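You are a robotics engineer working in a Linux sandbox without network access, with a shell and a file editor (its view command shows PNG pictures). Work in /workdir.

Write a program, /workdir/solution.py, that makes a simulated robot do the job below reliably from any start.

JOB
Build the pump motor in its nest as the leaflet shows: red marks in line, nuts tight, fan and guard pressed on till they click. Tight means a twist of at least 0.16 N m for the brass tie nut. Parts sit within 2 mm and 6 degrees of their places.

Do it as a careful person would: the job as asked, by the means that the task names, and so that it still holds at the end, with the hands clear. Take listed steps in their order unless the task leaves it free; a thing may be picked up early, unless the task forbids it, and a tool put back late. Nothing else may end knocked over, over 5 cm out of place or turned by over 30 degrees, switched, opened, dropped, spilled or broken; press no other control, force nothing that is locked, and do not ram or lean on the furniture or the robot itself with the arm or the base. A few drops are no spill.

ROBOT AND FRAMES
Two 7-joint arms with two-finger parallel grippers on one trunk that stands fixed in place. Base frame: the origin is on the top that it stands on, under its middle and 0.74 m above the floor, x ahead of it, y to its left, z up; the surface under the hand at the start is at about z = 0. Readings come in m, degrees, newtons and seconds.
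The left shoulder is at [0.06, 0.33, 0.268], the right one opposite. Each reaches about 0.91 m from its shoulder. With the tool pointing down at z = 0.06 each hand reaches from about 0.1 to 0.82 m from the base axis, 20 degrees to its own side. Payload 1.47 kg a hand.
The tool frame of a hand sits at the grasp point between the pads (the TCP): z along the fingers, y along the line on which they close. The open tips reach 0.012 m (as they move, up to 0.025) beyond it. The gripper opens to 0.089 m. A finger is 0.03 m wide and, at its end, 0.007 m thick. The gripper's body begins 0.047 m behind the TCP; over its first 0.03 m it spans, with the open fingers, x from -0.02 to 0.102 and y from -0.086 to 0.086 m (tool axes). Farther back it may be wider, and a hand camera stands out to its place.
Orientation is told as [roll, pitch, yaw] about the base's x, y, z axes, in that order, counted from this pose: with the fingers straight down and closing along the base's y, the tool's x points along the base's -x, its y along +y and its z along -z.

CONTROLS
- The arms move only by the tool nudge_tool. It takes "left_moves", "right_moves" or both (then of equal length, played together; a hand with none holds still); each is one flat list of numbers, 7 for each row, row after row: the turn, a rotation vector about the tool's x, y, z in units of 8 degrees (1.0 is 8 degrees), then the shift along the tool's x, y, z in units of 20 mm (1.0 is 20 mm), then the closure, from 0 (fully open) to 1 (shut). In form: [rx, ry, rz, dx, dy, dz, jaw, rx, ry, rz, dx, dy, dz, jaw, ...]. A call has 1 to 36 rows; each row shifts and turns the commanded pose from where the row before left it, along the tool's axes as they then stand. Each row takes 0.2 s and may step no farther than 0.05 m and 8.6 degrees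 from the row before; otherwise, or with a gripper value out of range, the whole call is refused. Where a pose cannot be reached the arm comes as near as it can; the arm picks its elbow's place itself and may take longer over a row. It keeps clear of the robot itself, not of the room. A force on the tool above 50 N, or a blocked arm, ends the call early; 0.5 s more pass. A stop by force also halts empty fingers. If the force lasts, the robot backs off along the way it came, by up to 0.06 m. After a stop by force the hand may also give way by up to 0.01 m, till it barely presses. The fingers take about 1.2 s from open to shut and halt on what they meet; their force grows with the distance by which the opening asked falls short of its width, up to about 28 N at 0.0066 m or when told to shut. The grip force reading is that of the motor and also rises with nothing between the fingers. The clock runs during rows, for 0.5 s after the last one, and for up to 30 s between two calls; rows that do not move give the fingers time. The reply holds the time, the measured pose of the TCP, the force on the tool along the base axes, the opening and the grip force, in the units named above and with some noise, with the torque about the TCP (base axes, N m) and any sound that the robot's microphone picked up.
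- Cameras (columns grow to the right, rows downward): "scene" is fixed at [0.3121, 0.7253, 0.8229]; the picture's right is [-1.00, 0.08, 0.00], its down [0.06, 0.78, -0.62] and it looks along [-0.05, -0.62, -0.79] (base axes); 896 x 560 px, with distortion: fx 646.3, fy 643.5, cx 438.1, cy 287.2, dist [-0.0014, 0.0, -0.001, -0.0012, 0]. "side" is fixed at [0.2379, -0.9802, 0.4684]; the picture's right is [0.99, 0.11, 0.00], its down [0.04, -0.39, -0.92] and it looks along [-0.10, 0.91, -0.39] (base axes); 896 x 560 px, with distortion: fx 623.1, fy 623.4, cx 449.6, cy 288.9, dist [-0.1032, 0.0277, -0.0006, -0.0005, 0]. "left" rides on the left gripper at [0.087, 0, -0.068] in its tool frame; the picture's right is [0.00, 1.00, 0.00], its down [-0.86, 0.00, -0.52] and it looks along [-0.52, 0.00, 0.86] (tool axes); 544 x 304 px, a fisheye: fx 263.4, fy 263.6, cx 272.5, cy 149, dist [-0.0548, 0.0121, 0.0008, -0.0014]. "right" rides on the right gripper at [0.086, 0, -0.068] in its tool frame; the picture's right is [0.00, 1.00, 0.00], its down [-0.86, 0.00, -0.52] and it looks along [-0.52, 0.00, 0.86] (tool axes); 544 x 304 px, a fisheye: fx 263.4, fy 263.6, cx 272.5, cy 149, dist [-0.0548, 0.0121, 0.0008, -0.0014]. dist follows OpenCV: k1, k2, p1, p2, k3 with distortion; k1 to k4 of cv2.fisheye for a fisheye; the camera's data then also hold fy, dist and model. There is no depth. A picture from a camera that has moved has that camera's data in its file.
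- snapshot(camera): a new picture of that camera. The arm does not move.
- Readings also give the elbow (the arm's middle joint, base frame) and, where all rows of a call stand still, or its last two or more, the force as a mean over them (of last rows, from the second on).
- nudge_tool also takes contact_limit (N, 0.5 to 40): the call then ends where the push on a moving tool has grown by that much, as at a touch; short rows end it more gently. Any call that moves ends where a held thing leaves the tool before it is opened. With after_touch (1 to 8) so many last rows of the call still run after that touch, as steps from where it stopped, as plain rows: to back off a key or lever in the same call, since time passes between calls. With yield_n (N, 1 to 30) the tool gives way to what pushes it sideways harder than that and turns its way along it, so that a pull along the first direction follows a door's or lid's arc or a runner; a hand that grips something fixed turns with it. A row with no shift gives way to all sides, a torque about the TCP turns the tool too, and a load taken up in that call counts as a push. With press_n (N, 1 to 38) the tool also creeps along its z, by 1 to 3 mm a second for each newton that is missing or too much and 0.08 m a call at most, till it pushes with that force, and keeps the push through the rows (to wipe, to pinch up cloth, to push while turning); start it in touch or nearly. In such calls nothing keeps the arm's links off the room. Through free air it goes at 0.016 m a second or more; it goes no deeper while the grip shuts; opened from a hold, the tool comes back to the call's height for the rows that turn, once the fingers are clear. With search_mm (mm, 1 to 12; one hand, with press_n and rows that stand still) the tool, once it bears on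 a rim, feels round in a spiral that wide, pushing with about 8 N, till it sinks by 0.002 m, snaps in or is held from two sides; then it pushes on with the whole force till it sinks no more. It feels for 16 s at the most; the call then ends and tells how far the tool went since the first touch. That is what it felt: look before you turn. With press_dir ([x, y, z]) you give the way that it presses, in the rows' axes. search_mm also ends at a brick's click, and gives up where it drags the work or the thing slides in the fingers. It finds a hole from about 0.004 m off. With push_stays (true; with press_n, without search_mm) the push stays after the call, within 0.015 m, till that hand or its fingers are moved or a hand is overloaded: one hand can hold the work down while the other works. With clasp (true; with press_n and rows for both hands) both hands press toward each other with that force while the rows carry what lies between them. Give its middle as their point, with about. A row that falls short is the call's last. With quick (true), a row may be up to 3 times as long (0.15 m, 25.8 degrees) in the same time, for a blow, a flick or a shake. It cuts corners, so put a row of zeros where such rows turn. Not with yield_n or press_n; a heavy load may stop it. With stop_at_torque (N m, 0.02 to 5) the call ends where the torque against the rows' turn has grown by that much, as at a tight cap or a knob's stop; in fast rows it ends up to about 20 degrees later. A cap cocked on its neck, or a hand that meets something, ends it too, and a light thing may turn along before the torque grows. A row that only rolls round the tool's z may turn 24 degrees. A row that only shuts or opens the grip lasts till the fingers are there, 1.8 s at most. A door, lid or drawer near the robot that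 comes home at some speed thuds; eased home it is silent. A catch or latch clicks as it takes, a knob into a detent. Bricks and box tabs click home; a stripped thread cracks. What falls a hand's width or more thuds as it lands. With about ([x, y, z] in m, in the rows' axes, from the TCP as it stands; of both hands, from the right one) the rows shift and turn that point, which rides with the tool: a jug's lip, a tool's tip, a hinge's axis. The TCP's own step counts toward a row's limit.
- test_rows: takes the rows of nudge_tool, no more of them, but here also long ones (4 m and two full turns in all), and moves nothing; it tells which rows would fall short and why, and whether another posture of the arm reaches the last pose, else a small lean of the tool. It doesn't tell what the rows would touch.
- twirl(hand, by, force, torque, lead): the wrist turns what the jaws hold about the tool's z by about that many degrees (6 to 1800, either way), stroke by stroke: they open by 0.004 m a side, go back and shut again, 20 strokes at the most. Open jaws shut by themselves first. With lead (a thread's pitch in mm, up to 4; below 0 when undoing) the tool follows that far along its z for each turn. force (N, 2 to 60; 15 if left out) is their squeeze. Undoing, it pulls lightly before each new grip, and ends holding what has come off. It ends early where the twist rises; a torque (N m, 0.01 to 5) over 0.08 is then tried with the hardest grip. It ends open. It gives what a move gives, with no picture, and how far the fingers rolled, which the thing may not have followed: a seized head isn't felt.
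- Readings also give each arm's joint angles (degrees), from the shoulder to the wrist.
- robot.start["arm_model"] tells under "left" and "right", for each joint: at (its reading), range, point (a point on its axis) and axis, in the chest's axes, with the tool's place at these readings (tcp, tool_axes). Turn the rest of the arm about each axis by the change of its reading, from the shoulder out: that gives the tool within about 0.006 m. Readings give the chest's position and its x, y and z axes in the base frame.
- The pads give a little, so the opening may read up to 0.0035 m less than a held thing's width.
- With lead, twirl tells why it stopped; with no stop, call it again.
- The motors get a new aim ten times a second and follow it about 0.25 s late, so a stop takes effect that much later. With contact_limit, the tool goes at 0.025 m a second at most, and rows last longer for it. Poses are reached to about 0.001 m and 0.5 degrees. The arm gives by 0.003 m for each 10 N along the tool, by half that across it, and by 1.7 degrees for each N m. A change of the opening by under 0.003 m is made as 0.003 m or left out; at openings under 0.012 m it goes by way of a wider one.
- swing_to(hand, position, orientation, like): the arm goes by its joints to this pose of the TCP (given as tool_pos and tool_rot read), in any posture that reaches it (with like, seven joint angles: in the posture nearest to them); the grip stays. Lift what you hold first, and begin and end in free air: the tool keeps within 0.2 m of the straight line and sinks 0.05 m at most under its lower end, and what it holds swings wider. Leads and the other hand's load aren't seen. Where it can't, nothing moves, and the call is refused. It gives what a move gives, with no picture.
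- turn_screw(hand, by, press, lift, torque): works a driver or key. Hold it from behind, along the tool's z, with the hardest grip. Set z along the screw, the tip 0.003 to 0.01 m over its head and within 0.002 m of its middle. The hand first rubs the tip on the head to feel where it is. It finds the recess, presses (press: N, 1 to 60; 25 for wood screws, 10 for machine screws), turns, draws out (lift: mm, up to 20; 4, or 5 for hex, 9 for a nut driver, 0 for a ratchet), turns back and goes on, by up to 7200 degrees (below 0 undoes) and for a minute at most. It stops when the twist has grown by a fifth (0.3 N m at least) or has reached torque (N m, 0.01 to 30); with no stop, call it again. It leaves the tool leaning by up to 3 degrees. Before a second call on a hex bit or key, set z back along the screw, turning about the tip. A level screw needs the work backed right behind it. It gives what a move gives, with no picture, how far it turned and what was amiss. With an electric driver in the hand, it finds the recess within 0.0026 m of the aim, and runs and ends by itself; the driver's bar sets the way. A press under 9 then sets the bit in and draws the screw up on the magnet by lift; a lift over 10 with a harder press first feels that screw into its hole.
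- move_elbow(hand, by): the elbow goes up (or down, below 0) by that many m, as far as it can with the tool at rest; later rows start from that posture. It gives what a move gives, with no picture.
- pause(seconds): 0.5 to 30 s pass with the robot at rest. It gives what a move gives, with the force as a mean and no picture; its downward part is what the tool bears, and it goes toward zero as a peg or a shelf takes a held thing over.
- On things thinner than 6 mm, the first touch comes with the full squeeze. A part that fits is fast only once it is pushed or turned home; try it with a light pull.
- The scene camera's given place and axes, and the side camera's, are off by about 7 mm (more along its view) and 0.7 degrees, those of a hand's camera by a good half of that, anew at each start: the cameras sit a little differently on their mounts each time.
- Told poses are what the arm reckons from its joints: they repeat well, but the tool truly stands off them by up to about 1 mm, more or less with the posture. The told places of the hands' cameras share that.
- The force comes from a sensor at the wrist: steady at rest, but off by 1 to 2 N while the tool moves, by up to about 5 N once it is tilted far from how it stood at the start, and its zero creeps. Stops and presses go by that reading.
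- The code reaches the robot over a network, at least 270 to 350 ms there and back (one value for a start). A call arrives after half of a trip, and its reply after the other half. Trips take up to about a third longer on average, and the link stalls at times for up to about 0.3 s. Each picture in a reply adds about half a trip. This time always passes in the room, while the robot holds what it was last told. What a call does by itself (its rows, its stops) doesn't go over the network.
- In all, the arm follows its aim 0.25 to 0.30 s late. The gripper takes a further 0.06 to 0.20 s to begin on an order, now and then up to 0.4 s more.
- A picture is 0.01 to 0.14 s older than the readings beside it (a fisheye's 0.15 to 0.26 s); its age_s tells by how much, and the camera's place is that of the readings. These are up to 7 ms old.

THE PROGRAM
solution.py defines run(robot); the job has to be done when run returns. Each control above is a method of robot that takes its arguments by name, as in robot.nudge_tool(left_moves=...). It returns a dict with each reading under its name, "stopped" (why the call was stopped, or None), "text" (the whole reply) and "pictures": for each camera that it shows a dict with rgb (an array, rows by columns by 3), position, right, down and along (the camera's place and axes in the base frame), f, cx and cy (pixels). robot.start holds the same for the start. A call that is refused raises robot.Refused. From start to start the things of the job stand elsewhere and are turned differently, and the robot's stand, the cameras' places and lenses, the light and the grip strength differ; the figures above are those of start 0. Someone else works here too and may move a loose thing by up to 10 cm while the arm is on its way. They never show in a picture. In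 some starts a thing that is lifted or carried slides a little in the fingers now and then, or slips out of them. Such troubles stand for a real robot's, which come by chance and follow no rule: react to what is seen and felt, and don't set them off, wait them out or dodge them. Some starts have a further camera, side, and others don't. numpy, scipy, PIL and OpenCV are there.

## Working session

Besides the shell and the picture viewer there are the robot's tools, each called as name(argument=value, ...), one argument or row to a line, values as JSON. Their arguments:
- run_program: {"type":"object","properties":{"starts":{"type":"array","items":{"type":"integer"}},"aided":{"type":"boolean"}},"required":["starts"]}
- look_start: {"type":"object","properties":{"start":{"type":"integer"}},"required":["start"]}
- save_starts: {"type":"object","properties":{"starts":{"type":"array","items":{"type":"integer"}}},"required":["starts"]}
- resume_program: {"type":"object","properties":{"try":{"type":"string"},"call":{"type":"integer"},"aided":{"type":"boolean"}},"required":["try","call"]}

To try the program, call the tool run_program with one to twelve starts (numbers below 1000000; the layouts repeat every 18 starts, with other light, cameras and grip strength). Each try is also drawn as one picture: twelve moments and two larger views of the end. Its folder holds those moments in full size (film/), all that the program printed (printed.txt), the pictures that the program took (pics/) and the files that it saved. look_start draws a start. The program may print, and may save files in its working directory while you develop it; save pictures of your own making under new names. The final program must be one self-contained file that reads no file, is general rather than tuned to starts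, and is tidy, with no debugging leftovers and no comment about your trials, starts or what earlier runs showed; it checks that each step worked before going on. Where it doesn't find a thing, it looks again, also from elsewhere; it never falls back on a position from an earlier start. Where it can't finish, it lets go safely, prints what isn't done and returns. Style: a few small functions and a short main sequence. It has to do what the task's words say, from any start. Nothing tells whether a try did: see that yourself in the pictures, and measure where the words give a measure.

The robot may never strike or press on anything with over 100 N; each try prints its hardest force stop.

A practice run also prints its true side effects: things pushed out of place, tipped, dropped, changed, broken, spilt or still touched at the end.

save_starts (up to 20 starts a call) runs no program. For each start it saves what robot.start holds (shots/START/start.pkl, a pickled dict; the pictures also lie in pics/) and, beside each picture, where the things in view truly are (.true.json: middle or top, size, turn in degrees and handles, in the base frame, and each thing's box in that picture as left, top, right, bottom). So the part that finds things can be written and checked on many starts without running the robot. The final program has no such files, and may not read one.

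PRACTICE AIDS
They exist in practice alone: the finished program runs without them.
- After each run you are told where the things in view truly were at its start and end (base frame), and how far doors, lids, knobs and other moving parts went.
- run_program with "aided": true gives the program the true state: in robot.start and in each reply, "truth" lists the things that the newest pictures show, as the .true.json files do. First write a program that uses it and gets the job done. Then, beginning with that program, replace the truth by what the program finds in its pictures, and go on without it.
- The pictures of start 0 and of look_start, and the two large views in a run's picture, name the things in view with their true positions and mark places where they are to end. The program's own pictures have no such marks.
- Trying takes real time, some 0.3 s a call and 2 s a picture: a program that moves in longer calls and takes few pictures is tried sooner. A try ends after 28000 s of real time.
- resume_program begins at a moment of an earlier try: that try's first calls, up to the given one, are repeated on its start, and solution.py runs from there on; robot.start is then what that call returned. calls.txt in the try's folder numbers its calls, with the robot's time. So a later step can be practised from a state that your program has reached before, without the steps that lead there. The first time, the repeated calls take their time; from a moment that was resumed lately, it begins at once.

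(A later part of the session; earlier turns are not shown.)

```bash
cd /workdir && cat src/p4* src/p5*
```

```text
# ---------------------------------------------------------------- hand and arm

WIDEST = 0.089
CAMERA = np.array([0.087, 0.0, -0.068])
TOLD_ZERO = np.diag([-1.0, 1.0, -1.0])


def tip_reach(gap):
    """How far the fingertips stand beyond the TCP at an opening; they swing on 57 mm links."""
    return 0.0253 - 0.057 + np.sqrt(0.057 ** 2 - (gap / 2 - 0.0085) ** 2)


def finger_boxes(gap):
    """The corners of boxes round the pads and the links behind them, in the tool frame."""
    tip, half = tip_reach(gap), gap / 2
    boxes = [((-15.5, 15.5), (0, 7.5), (-40, 0.5)), ((-10, 10), (0, 14), (-45, -9)), ((-10, 10), (0, 45), (-70, -42))]
    return [np.array([(x * MM, side * (half + y * MM), tip + z * MM) for x, y, z in itertools.product(*box)])
            for side in (1, -1) for box in boxes]


@functools.cache
def hand_balls(gap):
    """Balls (x, y, z, radius) that fill out the hand, in the tool frame."""
    finger = [(x, 3.5, z, 4) for x in (-11.5, -4, 4, 11.5) for z in (-4, -14, -28)]
    finger += [(0, 7, -16, 7), (0, 7, -30, 9), (0, 18, -48, 12), (0, 36, -66, 13)]
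    body = [(0, y, -70, 26) for y in (-27, 0, 27)] + [(0, y, -120, 37) for y in (-18, 18)]
    body += [(0, 0, -170, 42), (0, 0, -230, 48), (58, 0, -102, 12), (89, 0, -81, 20), (-48, 0, -91, 17), (-48, 0, -110, 17)]
    finger = np.array(finger) * MM + [0, gap / 2, tip_reach(gap), 0]
    return np.concatenate([finger, finger * [1, -1, 1, 1], np.array(body) * MM])


def hand_shape(gap, load=None):
    return np.concatenate([hand_balls(round(gap, 3)), load.balls]) if load else hand_balls(round(gap, 3))


def moved_balls(pose, balls):
    return np.column_stack([carry(pose, balls[:, :3]), balls[:, 3]])


class Arm:
    """One arm: its readings, its kinematics and its plain moves."""

    def __init__(self, cell, name):
        self.cell, self.name = cell, name
        start = cell.robot.start
        model = start["arm_model"][name]
        chest = frame(start["chest position"], np.array(start["chest axes"]).T)
        self.at, self.limits = np.array(model["at"]), np.array(model["range"])
        self.points, self.axes = carry(chest, model["point"]), np.array(model["axis"]) @ chest[:3, :3].T
        self.tool = chest @ frame(model["tcp"], np.array(model["tool_axes"]).T)
        self.shoulder = self.points[0]
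        self.side = np.sign(self.shoulder[1])
        self.asked_gap = WIDEST
        self.mount = inv(self.pose) @ told_place(start["pictures"][name])
        self.held, self.way = None, []      # the part in the tool's frame; the points that lead back up to free air
        self.source = None                  # the way by which the held part was taken
        self.parked = self.gripping = False

    def read(self, what):
        return self.cell.reading[f"{self.name}_{what}"]

    @property
    def pose(self):
        turned = Rotation.from_euler("xyz", self.read("tool_rot"), degrees=True)
        return frame(self.read("tool_pos"), turned.as_matrix() @ TOLD_ZERO)

    @property
    def joints(self):
        return np.array(self.read("joint angles"))

    @property
    def gap(self):
        return self.read("finger_gap")

    @property
    def load(self):
        """The held part where it is now."""
        return Thing(self.held.kind, self.pose @ self.held.pose)

    @property
    def shape(self):
        return hand_shape(self.asked_gap, self.held)

    def off(self, pose):
        return norm(self.pose[:3, 3] - pose[:3, 3])

    def chain(self, joints):
        """The tool's pose, and each joint's point and axis, at these joint angles."""
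        moved, points, axes = np.eye(4), [], []
        for point, axis, change in zip(self.points, self.axes, joints - self.at):
            points.append(carry(moved, point))
            axes.append(moved[:3, :3] @ axis)
            turned = turn(axis, change)
            moved = moved @ frame(point - turned @ point, turned)
        return moved @ self.tool, np.array(points), np.array(axes)

    def solve(self, pose, joints):
        """Joint angles for a pose, from a first guess whose third joint stays; or None."""
        free = [0, 1, 3, 4, 5, 6]
        for _ in range(20):
            tool, points, axes = self.chain(joints)
            miss = np.r_[pose[:3, 3] - tool[:3, 3], 0.3 * cv2.Rodrigues(pose[:3, :3] @ tool[:3, :3].T)[0][:, 0]]
            if norm(miss) < 0.3 * MM:
                return wrap(joints - self.limits.mean(1)) + self.limits.mean(1)
            slopes = np.c_[np.cross(axes, tool[:3, 3] - points), 0.3 * axes][free]
            step = np.degrees(np.linalg.solve(slopes @ slopes.T + 1e-5 * np.eye(6), slopes @ miss))
            joints[free] += step * min(1.0, 25 / np.abs(step).max())
        return None

    def posture(self, pose, swivels=(0, 25, -25), leaning=-68):
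        """Joint angles for a pose, well within their ranges and with the upper arm leaning back no more than so; or None."""
        if norm(carry(pose, [0, 0, -0.247]) - self.shoulder) > 0.71:
            return None
        toward, sense = bearing(pose[:3, 3] - self.shoulder), np.sign(self.axes[0, 2])
        roll = sense * wrap(toward - yaw_of(pose))
        for swivel in swivels:
            joints = self.solve(pose, np.array([sense * toward - swivel, 0, swivel, 120, 0, 60, roll]))
            if joints is not None:
                spare = np.minimum(joints - self.limits[:, 0], self.limits[:, 1] - joints)
                if np.all(spare > [5, 5, 5, 0.5 if swivel else 2, 75, 5, 10]) and joints[1] > leaning and joints[3] > 42:
                    return joints
        return None

    def balls(self, joints, shape=None):
        """Balls that fill out the hand with its load, and balls for the links."""
        tool, points, _ = self.chain(joints)
        shoulder, elbow, wrist = points[1], points[3], points[5]
        links = [(*(a + t * (b - a)), 0.065) for a, b in ((shoulder, elbow), (elbow, wrist)) for t in (0.33, 0.66, 1)]
        return moved_balls(tool, self.shape if shape is None else shape), np.array(links)

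    def cylinders(self, joints):
        """Cylinders for the room that this arm claims from the other."""
        balls = np.concatenate(self.balls(joints))
        return around(balls[balls[:, 3] > 0.005] + [0, 0, 0, 0.04])

    def swing(self, pose, joints):
        told = Rotation.from_matrix(pose[:3, :3] @ TOLD_ZERO).as_euler("xyz", degrees=True)
        self.parked = False
        return self.cell.call("swing_to", hand=self.name, position=pose[:3, 3].tolist(),
                              orientation=told.tolist(), like=joints.tolist())

    def rows(self, start, pose, step, most_turn=8):
        """Rows for a straight move."""
        shift = pose[:3, 3] - start[:3, 3]
        spin = np.degrees(cv2.Rodrigues(start[:3, :3].T @ pose[:3, :3])[0][:, 0])
        count = int(np.clip(np.ceil(norm(shift) / step), max(1, np.ceil(norm(spin) / most_turn)), 30))
        rows, axes = [], start[:3, :3]
        for _ in range(count):
            rows += [*(spin / count / 8), *(axes.T @ shift / count / 0.02), self.closure]
            axes = axes @ turn(spin / count, 1)
        return [float(value) for value in rows]

    @property
    def closure(self):
        return 1.0 if self.gripping else float(np.clip(1 - self.asked_gap / WIDEST, 0, 1))

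    def still(self, count):
        return [0.0, 0.0, 0.0, 0.0, 0.0, 0.0, self.closure] * count

    def nudge(self, rows, **options):
        return self.cell.call("nudge_tool", **{f"{self.name}_moves": rows}, **options)

    def move(self, pose, step=0.04, rest=0, **options):
        return self.nudge(self.rows(self.pose, pose, step) + self.still(rest), **options)

    def rise(self, height, step=0.04, **options):
        return self.move(shifted(self.pose, height * UP), step, **options)

    def can_follow(self, poses, *row):
        rows = [value for start, end in itertools.pairwise([self.pose, *poses]) for value in self.rows(start, end, *row)]
        return "fall short" not in self.cell.robot.test_rows(**{f"{self.name}_moves": rows})["text"]

    def may_follow(self, joints, poses):
        """False where it can be told from here that the arm couldn't follow some poses from a posture."""
        sweep = [self.chain(each)[0] for each in np.linspace(self.joints, joints, 10)[1:]]
        return self.can_follow(sweep + poses, 1, 90) or not self.can_follow(sweep, 1, 90)

    def descend(self, poses):
        """Follows poses down from free air, and keeps the way back."""
        for pose in poses:
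            self.way.insert(0, self.pose[:3, 3])
            stopped = self.off(pose) > 2 * MM and self.move(pose, 5 * MM, contact_limit=10)["stopped"]
            if stopped or self.off(pose) > 5 * MM:
                raise Mishap(f"the {self.name} hand was held up on its way down")

    def withdraw(self, but=0):
        """Goes back up to free air the way it came, but for its last so many legs."""
        while len(self.way) > but:
            pose = frame(self.way[0], self.pose[:3, :3])
            for _ in range(2):
                if self.off(pose) < 2 * MM or not self.move(pose, 0.015)["stopped"]:
                    break
            self.way.pop(0)

    def open_to(self, gap):
        self.asked_gap, self.gripping, self.held = min(gap, WIDEST), False, None
        return self.nudge(self.still(1))

    def grip(self):
        self.gripping = True
        self.nudge(self.still(2))
        self.asked_gap = self.gap

    def check_hold(self):
        """Notices when the held part has slipped out."""
        if self.held and self.gap < self.asked_gap - 4 * MM:
            load, held, self.held = self.load, self.held, None
            self.nudge(self.still(6))
            self.asked_gap = self.gap
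            if self.gap < 3 * MM or self.way:
                self.cell.lost.append(load)
                self.open_to(load.kind.width * MM + 0.006)
                raise Mishap(f"the {load.kind.name} slipped out of the fingers")
            self.held = held

    def look(self):
        """A picture from the hand's camera, once the arm has come to rest."""
        self.nudge(self.still(1))
        picture = self.cell.robot.snapshot(camera=self.name)["pictures"][self.name]
        return View(picture, self)


# ---------------------------------------------------------------- the work cell

# Obstacles are upright cylinders: x, y, radius, bottom, top.
MAST = np.array([(0, 0, 0.049, 0, 0.085)]
                + [(x, 0, 0.031, 0.083, 0.112) for x in np.linspace(-0.085, 0.05, 6)]
                + [(0.01 - 0.18 * z, 0, 0.025, z - 0.03, z + 0.03) for z in np.arange(0.14, 0.8, 0.06)])
ARM_FOOT = np.array([(0, 0, 0.065, 0, 0.015), (0, 0, 0.05, 0, 0.2), (0, 0, 0.07, 0.2, 0.33), (-0.06, 0, 0.025, 0, 0.07)])
FOOT_CORES = np.array([(0.016, 0, 0, 0.06, 0.06), (-0.025, 0, 0, 0.06, 0.06)])
UPPER_ARM = np.array([(0, 0, 0.1, 0.2, 0.55)])
LEAFLET = np.array([0.193, 0.42, 0.265])
WALL_BEHIND_NEST = 0.46
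LEAST_ROOM = 0.012
JOINT_SWEEP = np.radians([0.5, 0.5, 0.3, 0.4, 0.25, 0.3, 0.1])
CHART_STEP = 5 * MM
CHART = grid([0.25, 0, 0], 0.85, CHART_STEP)


def distance_to(balls, cylinders):
    """The room that is left between each ball and its nearest cylinder."""
    aside = np.hypot(balls[:, :1] - cylinders[:, 0], balls[:, 1:2] - cylinders[:, 1]) - cylinders[:, 2]
    above = np.maximum(balls[:, 2:3] - cylinders[:, 4], cylinders[:, 3] - balls[:, 2:3])
    room = np.where((aside > 0) & (above > 0), np.hypot(aside, above), np.maximum(aside, above))
    return room.min(1) - balls[:, 3]


def around(balls):
    """Cylinders round balls."""
    x, y, z, radius = balls.T
    return np.column_stack([x, y, radius, z - radius, z + radius])


def visible(points, eye, cylinders):
    """Which of some points no cylinder hides from an eye."""
    rays = points + np.linspace(0.01, 0.8, 40)[:, None, None] * (eye - points)
    room = distance_to(np.c_[rays.reshape(-1, 3), np.zeros(rays.size // 3)], cylinders)
    return room.reshape(len(rays), -1).min(0) > 0.5 * MM


class Cell:
    """The robot and what it knows of the bench."""

    def __init__(self, robot):
        self.robot, self.reading = robot, robot.start
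        self.arms = [Arm(self, name) for name in ("left", "right")]
        self.nest = self.leaflet = self.motor = None
        self.things = []        # the loose parts whose places are known
        self.lost = []          # where parts were last that have to be looked for
        self.built = []         # the parts that are home
        self.spoilt = []        # arms and tool poses with which a grasp failed
        self.refused = []       # arms and places that they couldn't swing to
        self.doubts = 0         # how often the part in question didn't show where it was thought to be
        self.clicks = 0
        self.shown = None       # the latest view of the motor past an empty hand
        self.covered = np.ones(CHART.shape[:2], np.float32)     # 0 where the bench was seen bare

    def call(self, control, **arguments):
        self.reading = getattr(self.robot, control)(**arguments)
        self.clicks += "snap" in self.reading["text"].partition("heard")[2]
        for arm in self.arms:
            arm.check_hold()
        return self.reading

    def other(self, arm):
        return self.arms[arm is self.arms[0]]

    @property
    def ceiling(self):
        """The height that clears every loose part, wherever it stands."""
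        return max(step.kind.height for step in STEPS[min(len(self.built), len(STEPS) - 1):]) + 6 * MM

    def step_of(self, kind):
        return next(step for step in STEPS[len(self.built):] if step.kind is kind)

    def obstacles(self, things=(), arm=None):
        """Cylinders for the robot's stand and some things. A swinging arm keeps off its own foot, and well off the other."""
        feet = [ARM_FOOT + [*each.shoulder[:2], (0.015 if each is arm else 0.04) * bool(arm), 0, 0] for each in self.arms]
        return np.concatenate([MAST] + feet + [thing.cylinders for thing in things])

    def shunned(self, arm):
        """Cylinders for what the robot keeps an arm clear of even in slow moves."""
        return np.concatenate([MAST, np.concatenate([ARM_FOOT, UPPER_ARM]) + [*self.other(arm).shoulder[:2], 0, 0, 0]])

    def others(self, thing=None):
        return [each for each in self.things + self.built if each is not thing]

    def screen(self, view, sought=None):
        """Leaves the robot, the leaflet and the known parts out of a view, but not a sought part before them."""
        deep, wide, high = LEAFLET
        face = [(deep * (up - 1) / 2, aside * wide, up * high)
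                for up in np.linspace(0.06, 0.94, 12) for aside in np.linspace(-0.465, 0.465, 16)]
        links = [arm.balls(arm.joints)[1][:6 - 2 * (arm is view.arm)] * [1, 1, 1, 0.85] for arm in self.arms]
        balls = np.concatenate([np.column_stack([carry(self.leaflet, face), np.full(len(face), 0.016)]), *links])
        solids, whole = self.obstacles(self.others(sought)), view.usable.copy()
        view.hide(np.concatenate([around(balls), solids]))
        self.chart(copy.copy(view))
        shown = sought.balls[visible(sought.balls[:, :3], view.eye, solids), :3] if sought else []
        if len(shown):
            halo = (shown[:, None] + 2 * MM * CIRCLE).reshape(-1, 3)
            view.usable = np.maximum(view.usable, whole * cv2.fillConvexPoly(0 * whole, view.silhouette(halo), 1))
        return view

    def chart(self, view):
        """Notes where a view shows bare bench. The bench under a part that lies plainly on it counts as bare."""
        view.usable = view.usable.copy()
        for thing in self.others() + [arm.load for arm in self.arms if arm.held]:
            view.hide(thing.cylinders, 6 * MM)
        near = norm(CHART[..., :2] - view.eye[:2], axis=-1) < 0.65 * view.eye[2]
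        bare, seen = view.bare(CHART[near])
        covered, points = np.where(seen, ~bare, self.covered[near]), np.c_[CHART[near], 0 * seen]
        for thing in self.things:
            covered *= not thing.plain or distance_to(points, thing.cylinders * [1, 1, 1, 0, 1]) > 4 * MM
        self.covered[near] = covered

    def crowding(self, balls):
        """The share of the low ones among these balls that come down on something else than bare bench."""
        low = balls[balls[:, 2] - balls[:, 3] < 0.03]
        rims = low[:, None, :2] + (low[:, None, 3:] + 2 * MM) * [(1, 0), (-1, 0), (0, 1), (0, -1)]
        return float(np.mean(sample(self.covered, (rims - CHART[0, 0, :2])[..., ::-1] / CHART_STEP))) if len(low) else 0.0

    def room_at_wall(self, balls):
        """The room that is left to the wall and to the leaflet before it."""
        x, y, z = carry(inv(self.leaflet), balls[:, :3]).T
        deep, wide, high = LEAFLET
        slope = (z * deep - (x + deep / 2) * high) / np.hypot(deep, high)
        leaflet = np.max([slope, np.abs(y) - wide / 2, z - high, np.abs(x) - deep / 2], 0) - 0.012
        wall = WALL_BEHIND_NEST - carry(inv(self.nest), balls[:, :3])[:, 0]
        return float(np.min(np.minimum(wall, leaflet) - balls[:, 3]))

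    def room(self, arm, joints, obstacles, floor, shape=None):
        """The least room that an arm has in a posture."""
        hand, links = arm.balls(joints, shape)
        outer = np.concatenate([hand, links[3:]])
        return min(distance_to(outer, obstacles).min(), self.room_at_wall(np.concatenate([hand, links])),
                   np.min(outer[:, 2] - outer[:, 3]) - floor)

    def posture(self, arm, pose, obstacles, floor, margin, shape=None, **options):
        """A posture for a pose with so much room all round, or None."""
        if distance_to(moved_balls(pose, arm.shape if shape is None else shape), obstacles).min() < margin:
            return None
        joints = arm.posture(pose, **options)
        return joints if joints is not None and self.room(arm, joints, obstacles, floor, shape) >= margin else None

    def reaches(self, arm, pose, shape):
        """Whether an arm can creep to a pose. Folded to its limit, it swings its elbow aside, which needs room all round."""
        swivels = (0, 25, -25, 50, -50, 75, -75) if self.room_at_wall(np.array([[*arm.shoulder, 0.36]])) > 0 else (0,)
        return self.posture(arm, pose, self.shunned(arm), -5 * MM, 0, shape, swivels=swivels, leaning=-110) is not None

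    def room_at_feet(self, balls):
        """The room that is left to the zones round the arms' feet that the robot doesn't let a finger into."""
        return min(distance_to(balls, FOOT_CORES + [*arm.shoulder[:2], 0, 0, 0]).min() for arm in self.arms) - 0.073

    def refuses(self, arm, pose):
        return any(by is arm and norm(pose[:3, 3] - place) < 0.03 for by, place in self.refused)

    def aloft(self, arm, pose, shape=None):
        """A posture for a pose in free air, or None."""
        if self.refuses(arm, pose):
            return None
        return self.posture(arm, pose, self.obstacles(self.built, arm), self.ceiling, LEAST_ROOM, shape)

    def gateway(self, arm, pose, shape):
        """A pose that an arm can swing to, level with a given one and near it, and its posture; or None."""
        post = min(self.obstacles(), key=lambda cylinder: apart(cylinder, pose[:3, 3]) - cylinder[2])
        for aside, askew in [(0, 0), *itertools.product((0.04, 0.08, 0.12), (0, 40, -40))]:
            gate = shifted(pose, aside * direction(bearing(pose[:2, 3] - post[:2]) + askew))
            joints = self.aloft(arm, gate, shape)
            if joints is not None:
                return gate, joints
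        return None

    def route(self, arm, pose, joints):
        """Postures that lead an arm to a pose by free ways: straight, over the top, or round about."""
        other, floor = self.other(arm), self.ceiling
        obstacles = np.concatenate([self.obstacles(self.built, arm), other.cylinders(other.joints)])
        ends = [(end, self.room(arm, end, obstacles, floor) - 0.004) for end in (arm.joints, joints)]

        def free(stops, margin):
            for a, b in itertools.pairwise(stops):
                for between in np.linspace(a, b, 3 + int(np.abs(b - a) @ JOINT_SWEEP / 0.025))[1:]:
                    needed = min(margin, *(room + 0.04 * np.abs(between - end) @ JOINT_SWEEP for end, room in ends))
                    if self.room(arm, between, obstacles, floor) < needed:
                        return False
            return True

        for height in (0, 0.17, 0.22, 0.27, 0.33):
            stops = [arm.posture(shifted(end, (height - end[2, 3]) * UP))
                     for end in (arm.pose, pose) if end[2, 3] < height - 0.02]
            stops = [arm.joints] + [stop for stop in stops if stop is not None] + [joints]
            if not any(self.refuses(arm, arm.chain(stop)[0]) for stop in stops[1:-1]) and free(stops, 0.02):
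                return stops
        trees, dice = ([[arm.joints]], [[joints]]), np.random.default_rng(0)
        for attempt in range(300):
            toward = (arm.joints[0] + dice.uniform() * (joints[0] - arm.joints[0])) * np.sign(arm.axes[0, 2])
            toward += dice.normal(0, 10 + attempt / 10)
            place = arm.shoulder * [1, 1, 0] + dice.uniform(0.14, 0.45) * direction(toward) + dice.uniform(0.17, 0.5) * UP
            between = tool_pose(place, toward + dice.uniform(-160, 160))
            stop = None if self.refuses(arm, between) else arm.posture(between)
            margin = 0.02 if attempt < 60 else LEAST_ROOM
            if stop is None or self.room(arm, stop, obstacles, floor) < margin:
                continue
            joined = []
            for tree in trees:
                nearest = sorted(tree, key=lambda way: np.abs(way[-1] - stop).sum() + 40 * len(way))[:2]
                way = next((way for way in nearest if free([way[-1], stop], margin)), None)
                if way is not None:
                    tree.append(way + [stop])
                    joined.append(way)
            if len(joined) == 2:
                return joined[0] + [stop] + joined[1][::-1]
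        return None

    def travel(self, arm, pose, joints):
        """Swings an arm to a pose. Tells whether it got there."""
        stops = self.route(arm, pose, joints)
        for a, b in itertools.pairwise(stops or []):
            for stop in np.linspace(a, b, 2 + int(abs(b[0] - a[0]) / 80))[1:]:
                goal = pose if np.allclose(stop, joints) else arm.chain(stop)[0]
                try:
                    if arm.swing(goal, stop)["stopped"]:
                        return False
                except self.robot.Refused:
                    self.refused.append((arm, goal[:3, 3]))
                    return False
        return stops is not None and arm.off(pose) < 5 * MM

    def parkings(self, arm):
        """Poses and postures out of the way, as far to the arm's own side as the wall allows."""
        inward = bearing(self.nest[:3, 3] - arm.shoulder)
        for toward, radius in itertools.product((95, 70, 45, 20, 0, -20, -40), (0.42, 0.3)):
            sweep = [arm.shoulder + radius * direction(on) for on in np.linspace(inward, arm.side * toward, 8)]
            if self.room_at_wall(np.array([(x, y, 0.4, 0.09) for x, y, _ in sweep])) < 0:
                continue
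            for twist in (0, 90, -90):
                pose = tool_pose(sweep[-1] * [1, 1, 0] + 0.38 * UP, arm.side * toward + twist)
                joints = self.posture(arm, pose, self.obstacles((), arm), self.ceiling, 0.03)
                if joints is not None:
                    yield pose, joints
                    break

    def make_way(self, arm, joints):
        """Parks the other arm. Tells whether it is clear of this one's next posture."""
        other = self.other(arm)

        def apart_at(posture):
            return distance_to(np.concatenate(arm.balls(joints)), other.cylinders(posture)).min() > 0.02

        if not (other.parked and apart_at(other.joints)):
            spots = itertools.islice((spot for spot in self.parkings(other) if apart_at(spot[1])), 3)
            other.parked = any(self.travel(other, *spot) for spot in spots)
        return apart_at(other.joints)

    def look_at(self, target, higher=0.0, places=None, arms=None, headings=range(0, 360, 30)):
        """A screened view of a point from as straight above as can be, or None.

        Places for the camera are: how far aside, toward where, and how much higher still."""
        if places is None:
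            places = [(0, 0, 0), (0, 0, 0.04), (0, 0, 0.1), *itertools.product((0.05, 0.1, 0.16), range(0, 360, 45), (0, 0.06))]
        options, failures = [], 0
        for arm, heading, (aside, toward, still_higher) in itertools.product(arms or self.arms, headings, places):
            eye = np.r_[target[:2], self.ceiling + 0.135 + higher + still_higher] + aside * direction(toward)
            pitch = 20 + 50 * higher + np.degrees(np.arctan2((target - eye) @ direction(heading), eye[2] - target[2]))
            roll = abs(wrap(heading - bearing(target - arm.shoulder)))
            cost = 10 * aside + 8 * still_higher + 0.3 * arm.parked + roll / 500 + abs(apart(target, arm.shoulder) - 0.38) / 2
            options.append((cost, arm, eye, tool_pose([0, 0, 0], heading, pitch)))
        for _, arm, eye, pose in sorted(options, key=lambda option: option[0]):
            pose, sight = shifted(pose, eye - carry(pose, CAMERA)), np.linspace(eye, target, 24)
            sight = np.column_stack([sight, np.full(len(sight), 0.012)])[sight[:, 2] > target[2] + 0.04]
            joints = self.aloft(arm, pose) if distance_to(sight, self.obstacles(self.built)).min() > 0 else None
            if joints is None:
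                continue
            if self.make_way(arm, joints) and self.travel(arm, pose, joints):
                return self.screen(arm.look())
            failures += 1
            if failures == 8:
                break
        return None
```

```bash
cd /workdir && cat src/p6* src/p7*
```

```text
# ---------------------------------------------------------------- finding and measuring parts

SURVEY = [(x * (-1) ** row - 0.03, y, 0) for row, y in enumerate(np.linspace(0.5, -0.5, 6)) for x in (0.13, -0.13)]
SEARCH = [(x, y, 0) for x in (-0.28, -0.06, 0.16) for y in np.linspace(-0.66, 0.66, 7)]


def fit_part(views, thing, aside, up, rock):
    """The worth and the place of a part's outline, within so many mm aside and up, and degrees of tilt."""
    worth, pose = fit_pose(views, thing.kind.outline, thing.pose, (aside, aside, up, rock, rock, 3 if thing.kind.period else 0.01))
    return worth, Thing(thing.kind, pose)


def judge(views, thing, free=False):
    """How sure it is that a part is about there (1 is sure enough), and its exact place. If free, it may rise and tilt."""
    alike, thing = refine(views, thing, (2.5, 2.5, 2 * free, 7 * free, 7 * free, 6), 6 if free else 4)
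    if thing.aslant > 60:
        return alike / 0.5, thing
    period = thing.kind.period or 1
    spreads, spins = (2, 3, 5) if free else (2, 0.2, 0.05), lattice(yaw=wrap(np.arange(0, period, 3), period))
    pose = scan_outline(views, thing.kind.outline, fit_part(views, thing, *spreads)[1].pose @ spins)
    worth, thing = fit_part(views, Thing(thing.kind, pose), *spreads)
    return np.sqrt(max(alike, 0) * worth) / 0.48, thing


def measure(views, thing):
    """As judge; the part keeps its height and tilt unless the views clearly show others."""
    free = judge(views, thing, free=True)
    kept = judge(views, free[1].levelled if free[1].plain else thing)
    return free if not free[1].plain and free[0] > kept[0] + 0.15 else kept


def surest(findings):
    return max(findings, key=lambda finding: finding[0], default=(0, None))


def inspect(cell, kind, spot, rests):
    """Looks for a part round a spot; from two more sides where it doesn't plainly stand there. Returns as judge."""
    views = [cell.look_at(spot * [1, 1, 0])]
    if views[0] is None:
        return 0, None
    search = [(views[0], spot, 0.13)]
    best = surest(judge(views, thing) for _, thing in recognise(views, kind, [kind.rest], search)[:3])
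    if best[0] >= 1:
        return best
    found = recognise(views, kind, rests, search)
    if not found or found[0][0] < 0.3:
        return best
    spot, heading = found[0][1].centre, yaw_of(views[0].tool)
    for toward in (heading + 60, heading - 60):
        places = [(aside, toward + more, 0) for aside in (0.1, 0.15) for more in (0, 45, -45)]
        views += filter(None, [cell.look_at(spot, places=places, arms=[views[0].arm])])
    return surest([best] + [measure(views, thing) for thing in [thing for _, thing in found if apart(thing.centre, spot) < 0.025][:4]])


def hints(views, kind, rests, count):
    """So many spots, well apart, at which the views hint at a part."""
    spots = []
    for alike, thing in recognise(views, kind, rests, [(view, view.eye, 0.55 * view.eye[2]) for view in views]):
        spots += [thing.centre] * bool(alike > 0.2 and all(apart(thing.centre, spot) > 0.04 for spot in spots))
    return spots[:count]


def leads(cell, kind, last, survey):
    """Spots at which to look for a part, and how it may lie: where it was last, where a survey hints at it, then all over."""
    if last:
        yield last.centre, kind.any_way
    for rests in ([kind.rest], kind.standing):
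        yield from ((spot, kind.standing) for spot in hints(survey, kind, rests, 3))
    for area in sorted(carry(cell.nest, SEARCH), key=lambda area: apart(area, last.centre if last else cell.nest[:3, 3])):
        views = list(filter(None, [cell.look_at(area, 0.1)]))
        yield from ((spot, kind.any_way) for spot in hints(views, kind, kind.any_way, 2))


def locate(cell, kind, survey=()):
    """Finds a part that is not yet known. The longer nothing better turns up, the less sure a find has to be."""
    last = next((thing for thing in cell.lost if thing.kind is kind), None)
    best, visited = (0, None), []
    for spot, rests in leads(cell, kind, last, survey):
        if all(apart(spot, each) > 0.04 or len(rests) > tried for each, tried in visited):
            best = surest([best, inspect(cell, kind, spot, rests)])
            visited.append((spot, len(rests)))
        if best[0] >= np.clip(1.12 - 0.04 * len(visited), 0.75, 1):
            break
    if best[0] < 0.7:
        raise Trouble(f"the {kind.name} can't be found")
    cell.lost = [thing for thing in cell.lost if thing is not last]
    cell.things.append(best[1])
    return best[1]


def whereabouts(cell, kind):
    """The part of a kind that was handled last; it is looked for if it is lost."""
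    if any(thing.kind is kind for thing in cell.lost):
        return locate(cell, kind)
    return [thing for thing in cell.things if thing.kind is kind][-1]


def confirm(cell, thing, finding):
    """Updates a part's place from a finding, or counts the part as lost."""
    cell.things.remove(thing)
    if finding[0] < max(0.6 - 0.07 * cell.doubts, 0.35):
        cell.lost.append(thing)
        cell.doubts += 1
        raise Mishap(f"the {thing.kind.name} is not where it was")
    cell.things.append(finding[1])
    return finding[1]


def in_sight(view, outline, pose, cylinders):
    """The part of an outline that no cylinder hides."""
    return outline[visible(carry(pose, outline[:, :3]), view.eye, cylinders)]


def motor_outline(cell, view, hiding, kinds=None):
    """The edges of the motor as far as it is built, or else of the nest, that a view shows past some cylinders."""
    if not cell.built:
        return placed(in_sight(view, NEST, cell.nest, hiding), inv(cell.motor) @ cell.nest)
    shown = []
    for index, (thing, step) in enumerate(zip(cell.built, STEPS)):
        covers = np.concatenate([hiding] + [thing.cylinders for thing in cell.built[index + 1:]])
        if kinds is None or thing.kind in kinds:
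            shown.append(placed(in_sight(view, thing.kind.outline, cell.motor @ step.seat, covers), step.seat))
    return np.concatenate(shown)


def sight_motor(cell, view, held=None):
    """The worth and the motor's pose as a view shows it past a held part."""
    outline = motor_outline(cell, view, Thing(held.kind, view.tool @ held.pose).cylinders if held else MAST)
    steps = np.arange(-3, 3.1, 0.75)
    pose = scan_outline([view], outline, cell.motor @ lattice(x=steps, y=steps, yaw=(0, -2, 2)))
    return fit_pose([view], outline, pose, (1.5, 1.5, 0.01, 0.01, 0.01, 1.5), (2, 1.5, 1, 1))


def sight_load(views, load):
    """The held part as views of it show it; it may have slid in the fingers."""
    views = [copy.copy(view) for view in views]
    for view in views:
        view.pose = views[-1].pose
    tool, kept = views[-1].tool, fit_part(views, load, 1, 0.2, 0.1)
    pads = tool @ frame([0, 0, 0.02])
    slides = pads @ lattice(x=np.arange(-8, 8.1), z=np.arange(-3, 10.1), pitch=range(-15, 16, 5)) @ inv(pads)
    slid = fit_part(views, Thing(load.kind, scan_outline(views, load.kind.outline, slides @ load.pose)), 1, 1, 2)
    return slid[1] if slid[0] > kept[0] + 0.15 else kept[1]


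def seated(cell, view, step):
    """Whether a view shows a part at its seat rather than well above it."""
    seat = sight_motor(cell, view)[1] @ step.seat
    pose = scan_outline([view], step.kind.outline, seat @ lattice(x=(0, -0.6, 0.6), y=(0, -0.6, 0.6), z=range(-1, 12)))
    worth, thing = fit_part([view], Thing(step.kind, pose), 0.5, 1, 0.05)
    return worth > 0.15 and thing.position[2] - seat[2, 3] < 7 * MM


def mark_angle(cell, view):
    """By how many degrees a view shows the eccentric's red mark turned out of line."""
    motor, outline = sight_motor(cell, view)[1], motor_outline(cell, view, MAST, (ECCENTRIC, RED_BEARING))
    poses = motor @ lattice(yaw=range(360))
    red = sample(redness(view.blurred(1)), view.pixels(carry(poses, MM * np.array([(21, 0, 88.3), (22.5, 0, 88.3)]))))
    middle = ndimage.gaussian_filter1d(red.sum(1), 5, mode="wrap").argmax()
    steps = np.arange(-2.5, 2.6, 0.5)
    pose = scan_outline([view], outline, poses[middle] @ lattice(x=steps, y=steps, yaw=range(-8, 9, 2)))
    pose = fit_pose([view], outline, pose, (1, 1, 0.01, 0.01, 0.01, 3), (1.5, 1, 1))[1]
    return yaw_of(inv(motor + cell.nest @ upright([0, 0, 0], -90)) @ pose)


def find_nest(cell):
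    """Finds the nest and, behind it, the leaflet; where they don't show, the hands look round from higher up."""
    views = [View(picture) for picture in cell.robot.start["pictures"].values()]
    for heading in (0, 50, -50, None):
        score, nest = spot_nest(views)
        if score > 0.05:
            turned = [nest @ upright([0, 0, 0], degrees) for degrees in (0, 90, -90) if abs(yaw_of(nest) + degrees) < 75]
            score, cell.leaflet, cell.nest = surest((*fit_leaflet(views, each), each) for each in turned)
            if score > 0.25 * len(views):
                return
        if heading is None:
            raise Trouble("the nest and the leaflet can't be found")
        for arm in cell.arms:
            arm.move(tool_pose([0.3, 0.2 * arm.side, 0.4], yaw_of(arm.pose) + heading, 10))
        views = [arm.look() for arm in cell.arms] + [View(cell.robot.snapshot(camera="scene")["pictures"]["scene"])]


def calibrate_cameras(cell):
    """Learns from views of the nest how each hand's camera truly sits, and where the nest is. Returns some of the views."""
    for arm in cell.arms:
        middle, views = cell.nest[:3, 3], []
        for twist, higher, aside in ((-135, 0, 0), (-45, 0, 0), (0, 0.09, 0), (0, 0, 0.11), (45, 0, 0), (135, 0, 0)):
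            heading = bearing(middle - arm.shoulder) + twist
            places = [(aside + more, heading + toward, up) for more in (0, 0.06) for toward in (0, 90, 180, 270) for up in (0, 0.05)]
            views += filter(None, [cell.look_at(middle, higher, places, [arm], [heading + more for more in (0, -20, 20)])])
        if len(views) < 2:
            raise Trouble(f"the {arm.name} hand can't look at the nest")
        arm.mount, cell.nest, worth = calibrate(views, cell.nest)
        if worth < 0.2:
            raise Trouble(f"the {arm.name} camera doesn't show the nest clearly")
    cell.motor = cell.nest @ upright([0, 0, 0], -90)
    for view in views:
        view.pose = view.tool @ view.arm.mount
    return views[:2] + views[4:5]

# ---------------------------------------------------------------- planning grasps

LEAST_LEAN, MOST_LEAN = -43, 63
BY_THE_NEST = 0.15      # within this distance the motor may be in the way of a hand
DIRECT, BY_STANDING, BY_LAYING = range(3)      # a part goes home at once, or is first stood up or laid on its side
PAD_CORNERS = MM * np.array([(x, 0, z) for x in (-15, 15) for z in (0, -35)])
PAD_SHIFTS = MM * np.array([(x, 0, z) for x in range(-24, 25, 2) for z in np.arange(-14, 22, 1.0)])


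@dataclass
class Way:
    """A way for an arm: a swing to a gate in free air, then straight moves through some poses toward a goal."""
    arm: Arm
    gate: np.ndarray
    joints: np.ndarray
    poses: list
    goal: np.ndarray


@dataclass
class Taking:
    """A way to take a part."""
    way: Way
    thing: Thing
    grasp: np.ndarray       # the tool's pose in the part's frame
    rank: int


def approach_gap(kind):
    return min(kind.width * MM + 0.016, WIDEST)


def setting(kind, axes):
    """How a hand with these axes in a part's frame sets it down, and at which lean. A squat part may tip the last bit."""
    standing, slack = lean_of(kind.rest[2, :3] @ axes), 16 * (kind.height < 0.02)
    for rank, lean in ((BY_STANDING, standing), (BY_LAYING, wrap(standing - 90)), (BY_LAYING, wrap(standing + 90))):
        if LEAST_LEAN < lean < MOST_LEAN + slack:
            return rank, min(lean, 60)
    return None, None


def grasp_of(kind, axes, ups, least=None):
    """The tool's pose in a part's frame with the pads on it, and clear of the bench with any of these ways up; or None.

    The pads lie well on the part or, if a least cover is given, reach no farther ahead than that takes."""
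    reach = tip_reach(kind.width * MM)
    if axes[2, 2] < -0.999:
        return backed(frame(np.array([kind.middle, 0, kind.tips]) * MM, axes), reach)
    line = np.array([(kind.middle, 0, z) for z in np.arange(kind.band[0] + 0.5, kind.band[1])]) * MM
    tips = line[min(len(line) // 2, 18)] + PAD_SHIFTS @ axes.T
    corners = tips[:, None] + PAD_CORNERS @ axes.T
    clear = corners[..., 2].min(1) > (kind.ledge + 1.4) * MM
    for up in ups:
        clear &= (corners @ up).min(1) > np.min(kind.skin @ up) + 1.4 * MM
    x, _, z = np.moveaxis((line - tips[:, None]) @ axes, -1, 0) / MM
    cover = np.clip(np.min([15 - np.abs(x), -z, z + 30], 0), 0, 6).sum(1)
    clear &= cover >= (least or max(5, 0.6 * np.max(clear * cover)))
    costs = tips @ (axes[:, 2] - ups[0] * (ups[0] @ axes[:, 2])) if least else 30 * norm(PAD_SHIFTS, axis=1) - cover
    hand, solid = hand_shape(approach_gap(kind)), Thing(kind, frame())
    for index in sorted(np.flatnonzero(clear), key=costs.__getitem__):
        grasp = backed(frame(tips[index], axes), reach)
        if distance_to(moved_balls(grasp, hand[hand[:, 3] > 0.01]), solid.cylinders).min() > 1.5 * MM:
            return grasp
    return None


def grasps(thing, rank, hemmed):
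    """The grasps of one rank that a hand can get at a part as it lies: the part, the grasp and how awkward it is.

    For a part that is hemmed in, there are more of them, and shallow ones too."""
    kind, depths = thing.kind, ((None, 0), (14, 0.3), (4, 0.9))[:3 if hemmed and rank > DIRECT else 1]
    pitches = range(-180, 180, 10 if kind.headings is ANY_WAY and not hemmed else 5)
    for thing, heading, pitch in itertools.product([thing, thing.flipped][:1 + kind.reversible], kind.headings, pitches):
        axes = tool_pose([0, 0, 0], heading, pitch)[:3, :3]
        up, (result, lean) = thing.pose[2, :3] @ axes, setting(kind, axes)
        suits = thing.plain and pitch == 0 if rank == DIRECT else result == rank
        if suits and LEAST_LEAN < lean_of(up) < MOST_LEAN and abs(up[1]) < (0.7 if pitch == 0 else 0.14):
            for least, shallow in depths:
                grasp = grasp_of(kind, axes, [axes @ up, axes @ tool_pose([0, 0, 0], 0, lean)[2, :3]], least)
                if grasp is not None:
                    yield thing, grasp, abs(lean_of(up)) / 40 + abs(lean) / 40 + abs(up[1]) + shallow


def way_down(cell, arm, goal, held, obstacles):
    """The way down to a low pose, clear for the open hand and for the held part; or None.

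    It is upright, or else ends along the fingers. Its poses are one high up and one from where the camera shows the part."""
    hand, stand = hand_shape(approach_gap(held.kind)), cell.obstacles()
    if distance_to(moved_balls(goal, hand), obstacles).min() < 1.5 * MM or not cell.reaches(arm, goal, hand):
        return None
    shape = np.concatenate([hand, held.balls])
    over = np.max(carry(goal, held.balls[:, :3])[:, 2]) + 0.03 - carry(goal, [0, 0, 0.025])[2]
    for bend in [shifted(goal, over * UP)] + [shifted(backed(goal, back), 4 * MM * UP) for back in (0.05, 0.09, 0.14)]:
        balls = moved_balls(bend, shape)
        high = shifted(bend, max(cell.ceiling + 0.02 - np.min(balls[:, 2] - balls[:, 3]), 0.04) * UP)
        poses = np.concatenate([np.linspace(goal, bend, 8)[1:], np.linspace(bend, high, 8)[1:]])
        free = (all(distance_to(moved_balls(pose, balls), solids).min() > 1.5 * MM
                    for pose in poses for balls, solids in ((hand, obstacles), (held.balls, stand)))
                and all(visible(carry(goal, held.balls[::3, :3]), carry(pose, CAMERA), stand).mean() > 0.7 for pose in (high, bend)))
        gateway = free and cell.reaches(arm, bend, hand) and cell.reaches(arm, high, hand) and cell.gateway(arm, high, shape)
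        if gateway:
            return Way(arm, *gateway, [high, bend], goal)
    return None


def fittings(cell, step, arm, held):
    """Ways to bring a held part home, best first. Their poses are beside the seat, high over it, and just over the motor."""
    obstacles = cell.obstacles([thing for thing in cell.things if thing.kind is not step.kind])
    grasp, hand = inv(held.pose), hand_shape(step.kind.width * MM + 0.006)
    bottom = step.seat[2, 3] + step.kind.skin[:, 2].min()
    low = max([thing.cylinders[:, 4].max() for thing in cell.built], default=0.02) + 0.022 - bottom
    spins = [spin for spin in range(0, 360, step.kind.period or 15)
             if np.abs(wrap(yaw_of(grasp) + spin - np.array(step.headings))).min() < 7.6]
    outward = bearing(cell.motor[:3, 3] - arm.shoulder) - yaw_of(cell.motor) - yaw_of(grasp)
    spins.sort(key=lambda spin: abs(wrap(spin - outward)))
    for (aside, leeway), spin in itertools.product(((0.045, 0.02), (0.02, 4 * MM)), spins):
        home = cell.motor @ step.seat @ upright([0, 0, 0], spin) @ grasp
        high = shifted(home, max(low, cell.ceiling + 0.02 - bottom) * UP)
        poses = [high @ frame([-aside, 0, 0]), high, shifted(home, low * UP)]
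        strokes = [home @ upright([0, 0, 0], twist) for twist in (-95, -50, 50, 95) if step.kind is NUT]
        free = (all(distance_to(moved_balls(pose, hand), obstacles).min() > room
                    for some, room in (([home, *poses], 4 * MM), (strokes, leeway)) for pose in some)
                and all(cell.reaches(arm, pose, hand) for pose in [home, *poses[:2]]))
        gateway = free and cell.gateway(arm, poses[0], hand_shape(step.kind.width * MM, held))
        if gateway:
            yield Way(arm, *gateway, poses, home)


def takings(cell, thing, worst=BY_LAYING):
    """Ways to take a part, best first. A grasp comes late if a like one has failed, and not at all if two have."""
    obstacles, hand, fits = cell.obstacles(cell.others(thing)), hand_shape(approach_gap(thing.kind)), {}
    hemmed = distance_to(thing.balls, cell.obstacles()).min() < 0.04
    for rank in range(worst + 1):
        options = []
        for (posed, grasp, awkward), arm in itertools.product(grasps(thing, rank, hemmed), cell.arms):
            pose = posed.pose @ grasp
            place, balls = pose[:3, 3], moved_balls(pose, hand)
            blame = sum(max(2 - np.abs(pose - each).sum(), 0) for by, each in cell.spoilt
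                        if by is arm and apart(place, each[:3, 3]) < 0.03)
            room, reach = cell.room_at_feet(balls), apart(place, arm.shoulder)
            tight = max(0.03 - distance_to(balls[balls[:, 3] > 0.015], cell.shunned(arm)).min(), 0) + 5 * max(4 * MM - room, 0)
            cost = (awkward + blame + 8 * cell.crowding(balls) + 40 * tight + 0.3 * arm.parked
                    + abs(wrap(yaw_of(pose) - bearing(place - arm.shoulder))) / 360 + 3 * abs(reach - 0.4) + 5 * max(0.2 - reach, 0))
            options += [(cost, arm, posed, grasp)] * bool(blame < 3.6 and room > -2 * MM)
        for _, arm, posed, grasp in sorted(options, key=lambda option: option[0]):
            held, key = Thing(thing.kind, inv(grasp)), (arm, round(yaw_of(grasp)) * bool(thing.kind.period))
            if rank == DIRECT and key not in fits:
                fits[key] = any(fittings(cell, cell.step_of(thing.kind), arm, held))
            way = (rank > DIRECT or fits[key]) and way_down(cell, arm, posed.pose @ grasp, held, obstacles)
            if way:
                yield Taking(way, posed, grasp, rank)


def bare_spots(cell, arm, kind, lean):
    """Places on the bench at which an arm may set a part down; first the roomy ones that both hands reach with ease."""
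    spots = CHART[::4, ::4].reshape(-1, 3)
    room = np.minimum(ndimage.distance_transform_edt(cell.covered < 0.5)[::4, ::4].ravel() * CHART_STEP,
                      distance_to(np.c_[spots + 0.01 * UP, 0 * spots[:, 0]], cell.obstacles(cell.others())))
    own, other, nest = (norm(spots[:, :2] - point[:2], axis=1) for point in (arm.shoulder, cell.other(arm).shoulder, cell.nest[:3, 3]))
    costs = (np.abs(own - 0.4 - 0.2 * np.sin(np.radians(lean))) + np.maximum(np.abs(other - 0.45) - 0.12, 0) + 0.3 * nest
             + 3 * np.maximum(0.2 - spots[:, 0], 0) + 6 * np.maximum(kind.radius + 0.04 - room, 0))
    order = np.argsort(costs)
    return spots[order[(room[order] > 0.035) & (nest[order] > BY_THE_NEST + 0.01)]]


def puttings(cell, arm):
    """Ways to set the held part down so that it is better to take, each with the part as it will then lie."""
    held, obstacles = arm.held, cell.obstacles(cell.others())
    rank, lean = setting(held.kind, held.pose[:3, :3].T)
    if rank is None:
        rank, lean = BY_LAYING, 0
    spots, misses, offered = bare_spots(cell, arm, held.kind, lean)[:400], 0, []
    for choosy, spot, twist in itertools.product((True, False), spots, (0, 90, -90, 45, -45, 150, -150)):
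        if choosy and misses > 60 or sum(apart(spot, each) < 0.05 for each in offered) >= 2:
            continue
        pose = tool_pose([0, 0, 0], bearing(spot - arm.shoulder) + twist, lean)
        thing = Thing(held.kind, pose @ held.pose)
        pose = shifted(pose, spot - [*thing.centre[:2], thing.balls[:, 2].min()])
        thing = Thing(held.kind, pose @ held.pose)
        balls = moved_balls(pose, hand_shape(approach_gap(held.kind), held))
        if cell.crowding(balls) or distance_to(balls, obstacles).min() < 8 * MM:
            continue
        way = way_down(cell, arm, pose, held, obstacles)
        if way and choosy and not any(takings(cell, thing.levelled if rank == BY_STANDING else thing, rank - 1)):
            misses += 1
        elif way:
            offered.append(spot)
            yield way, thing
```

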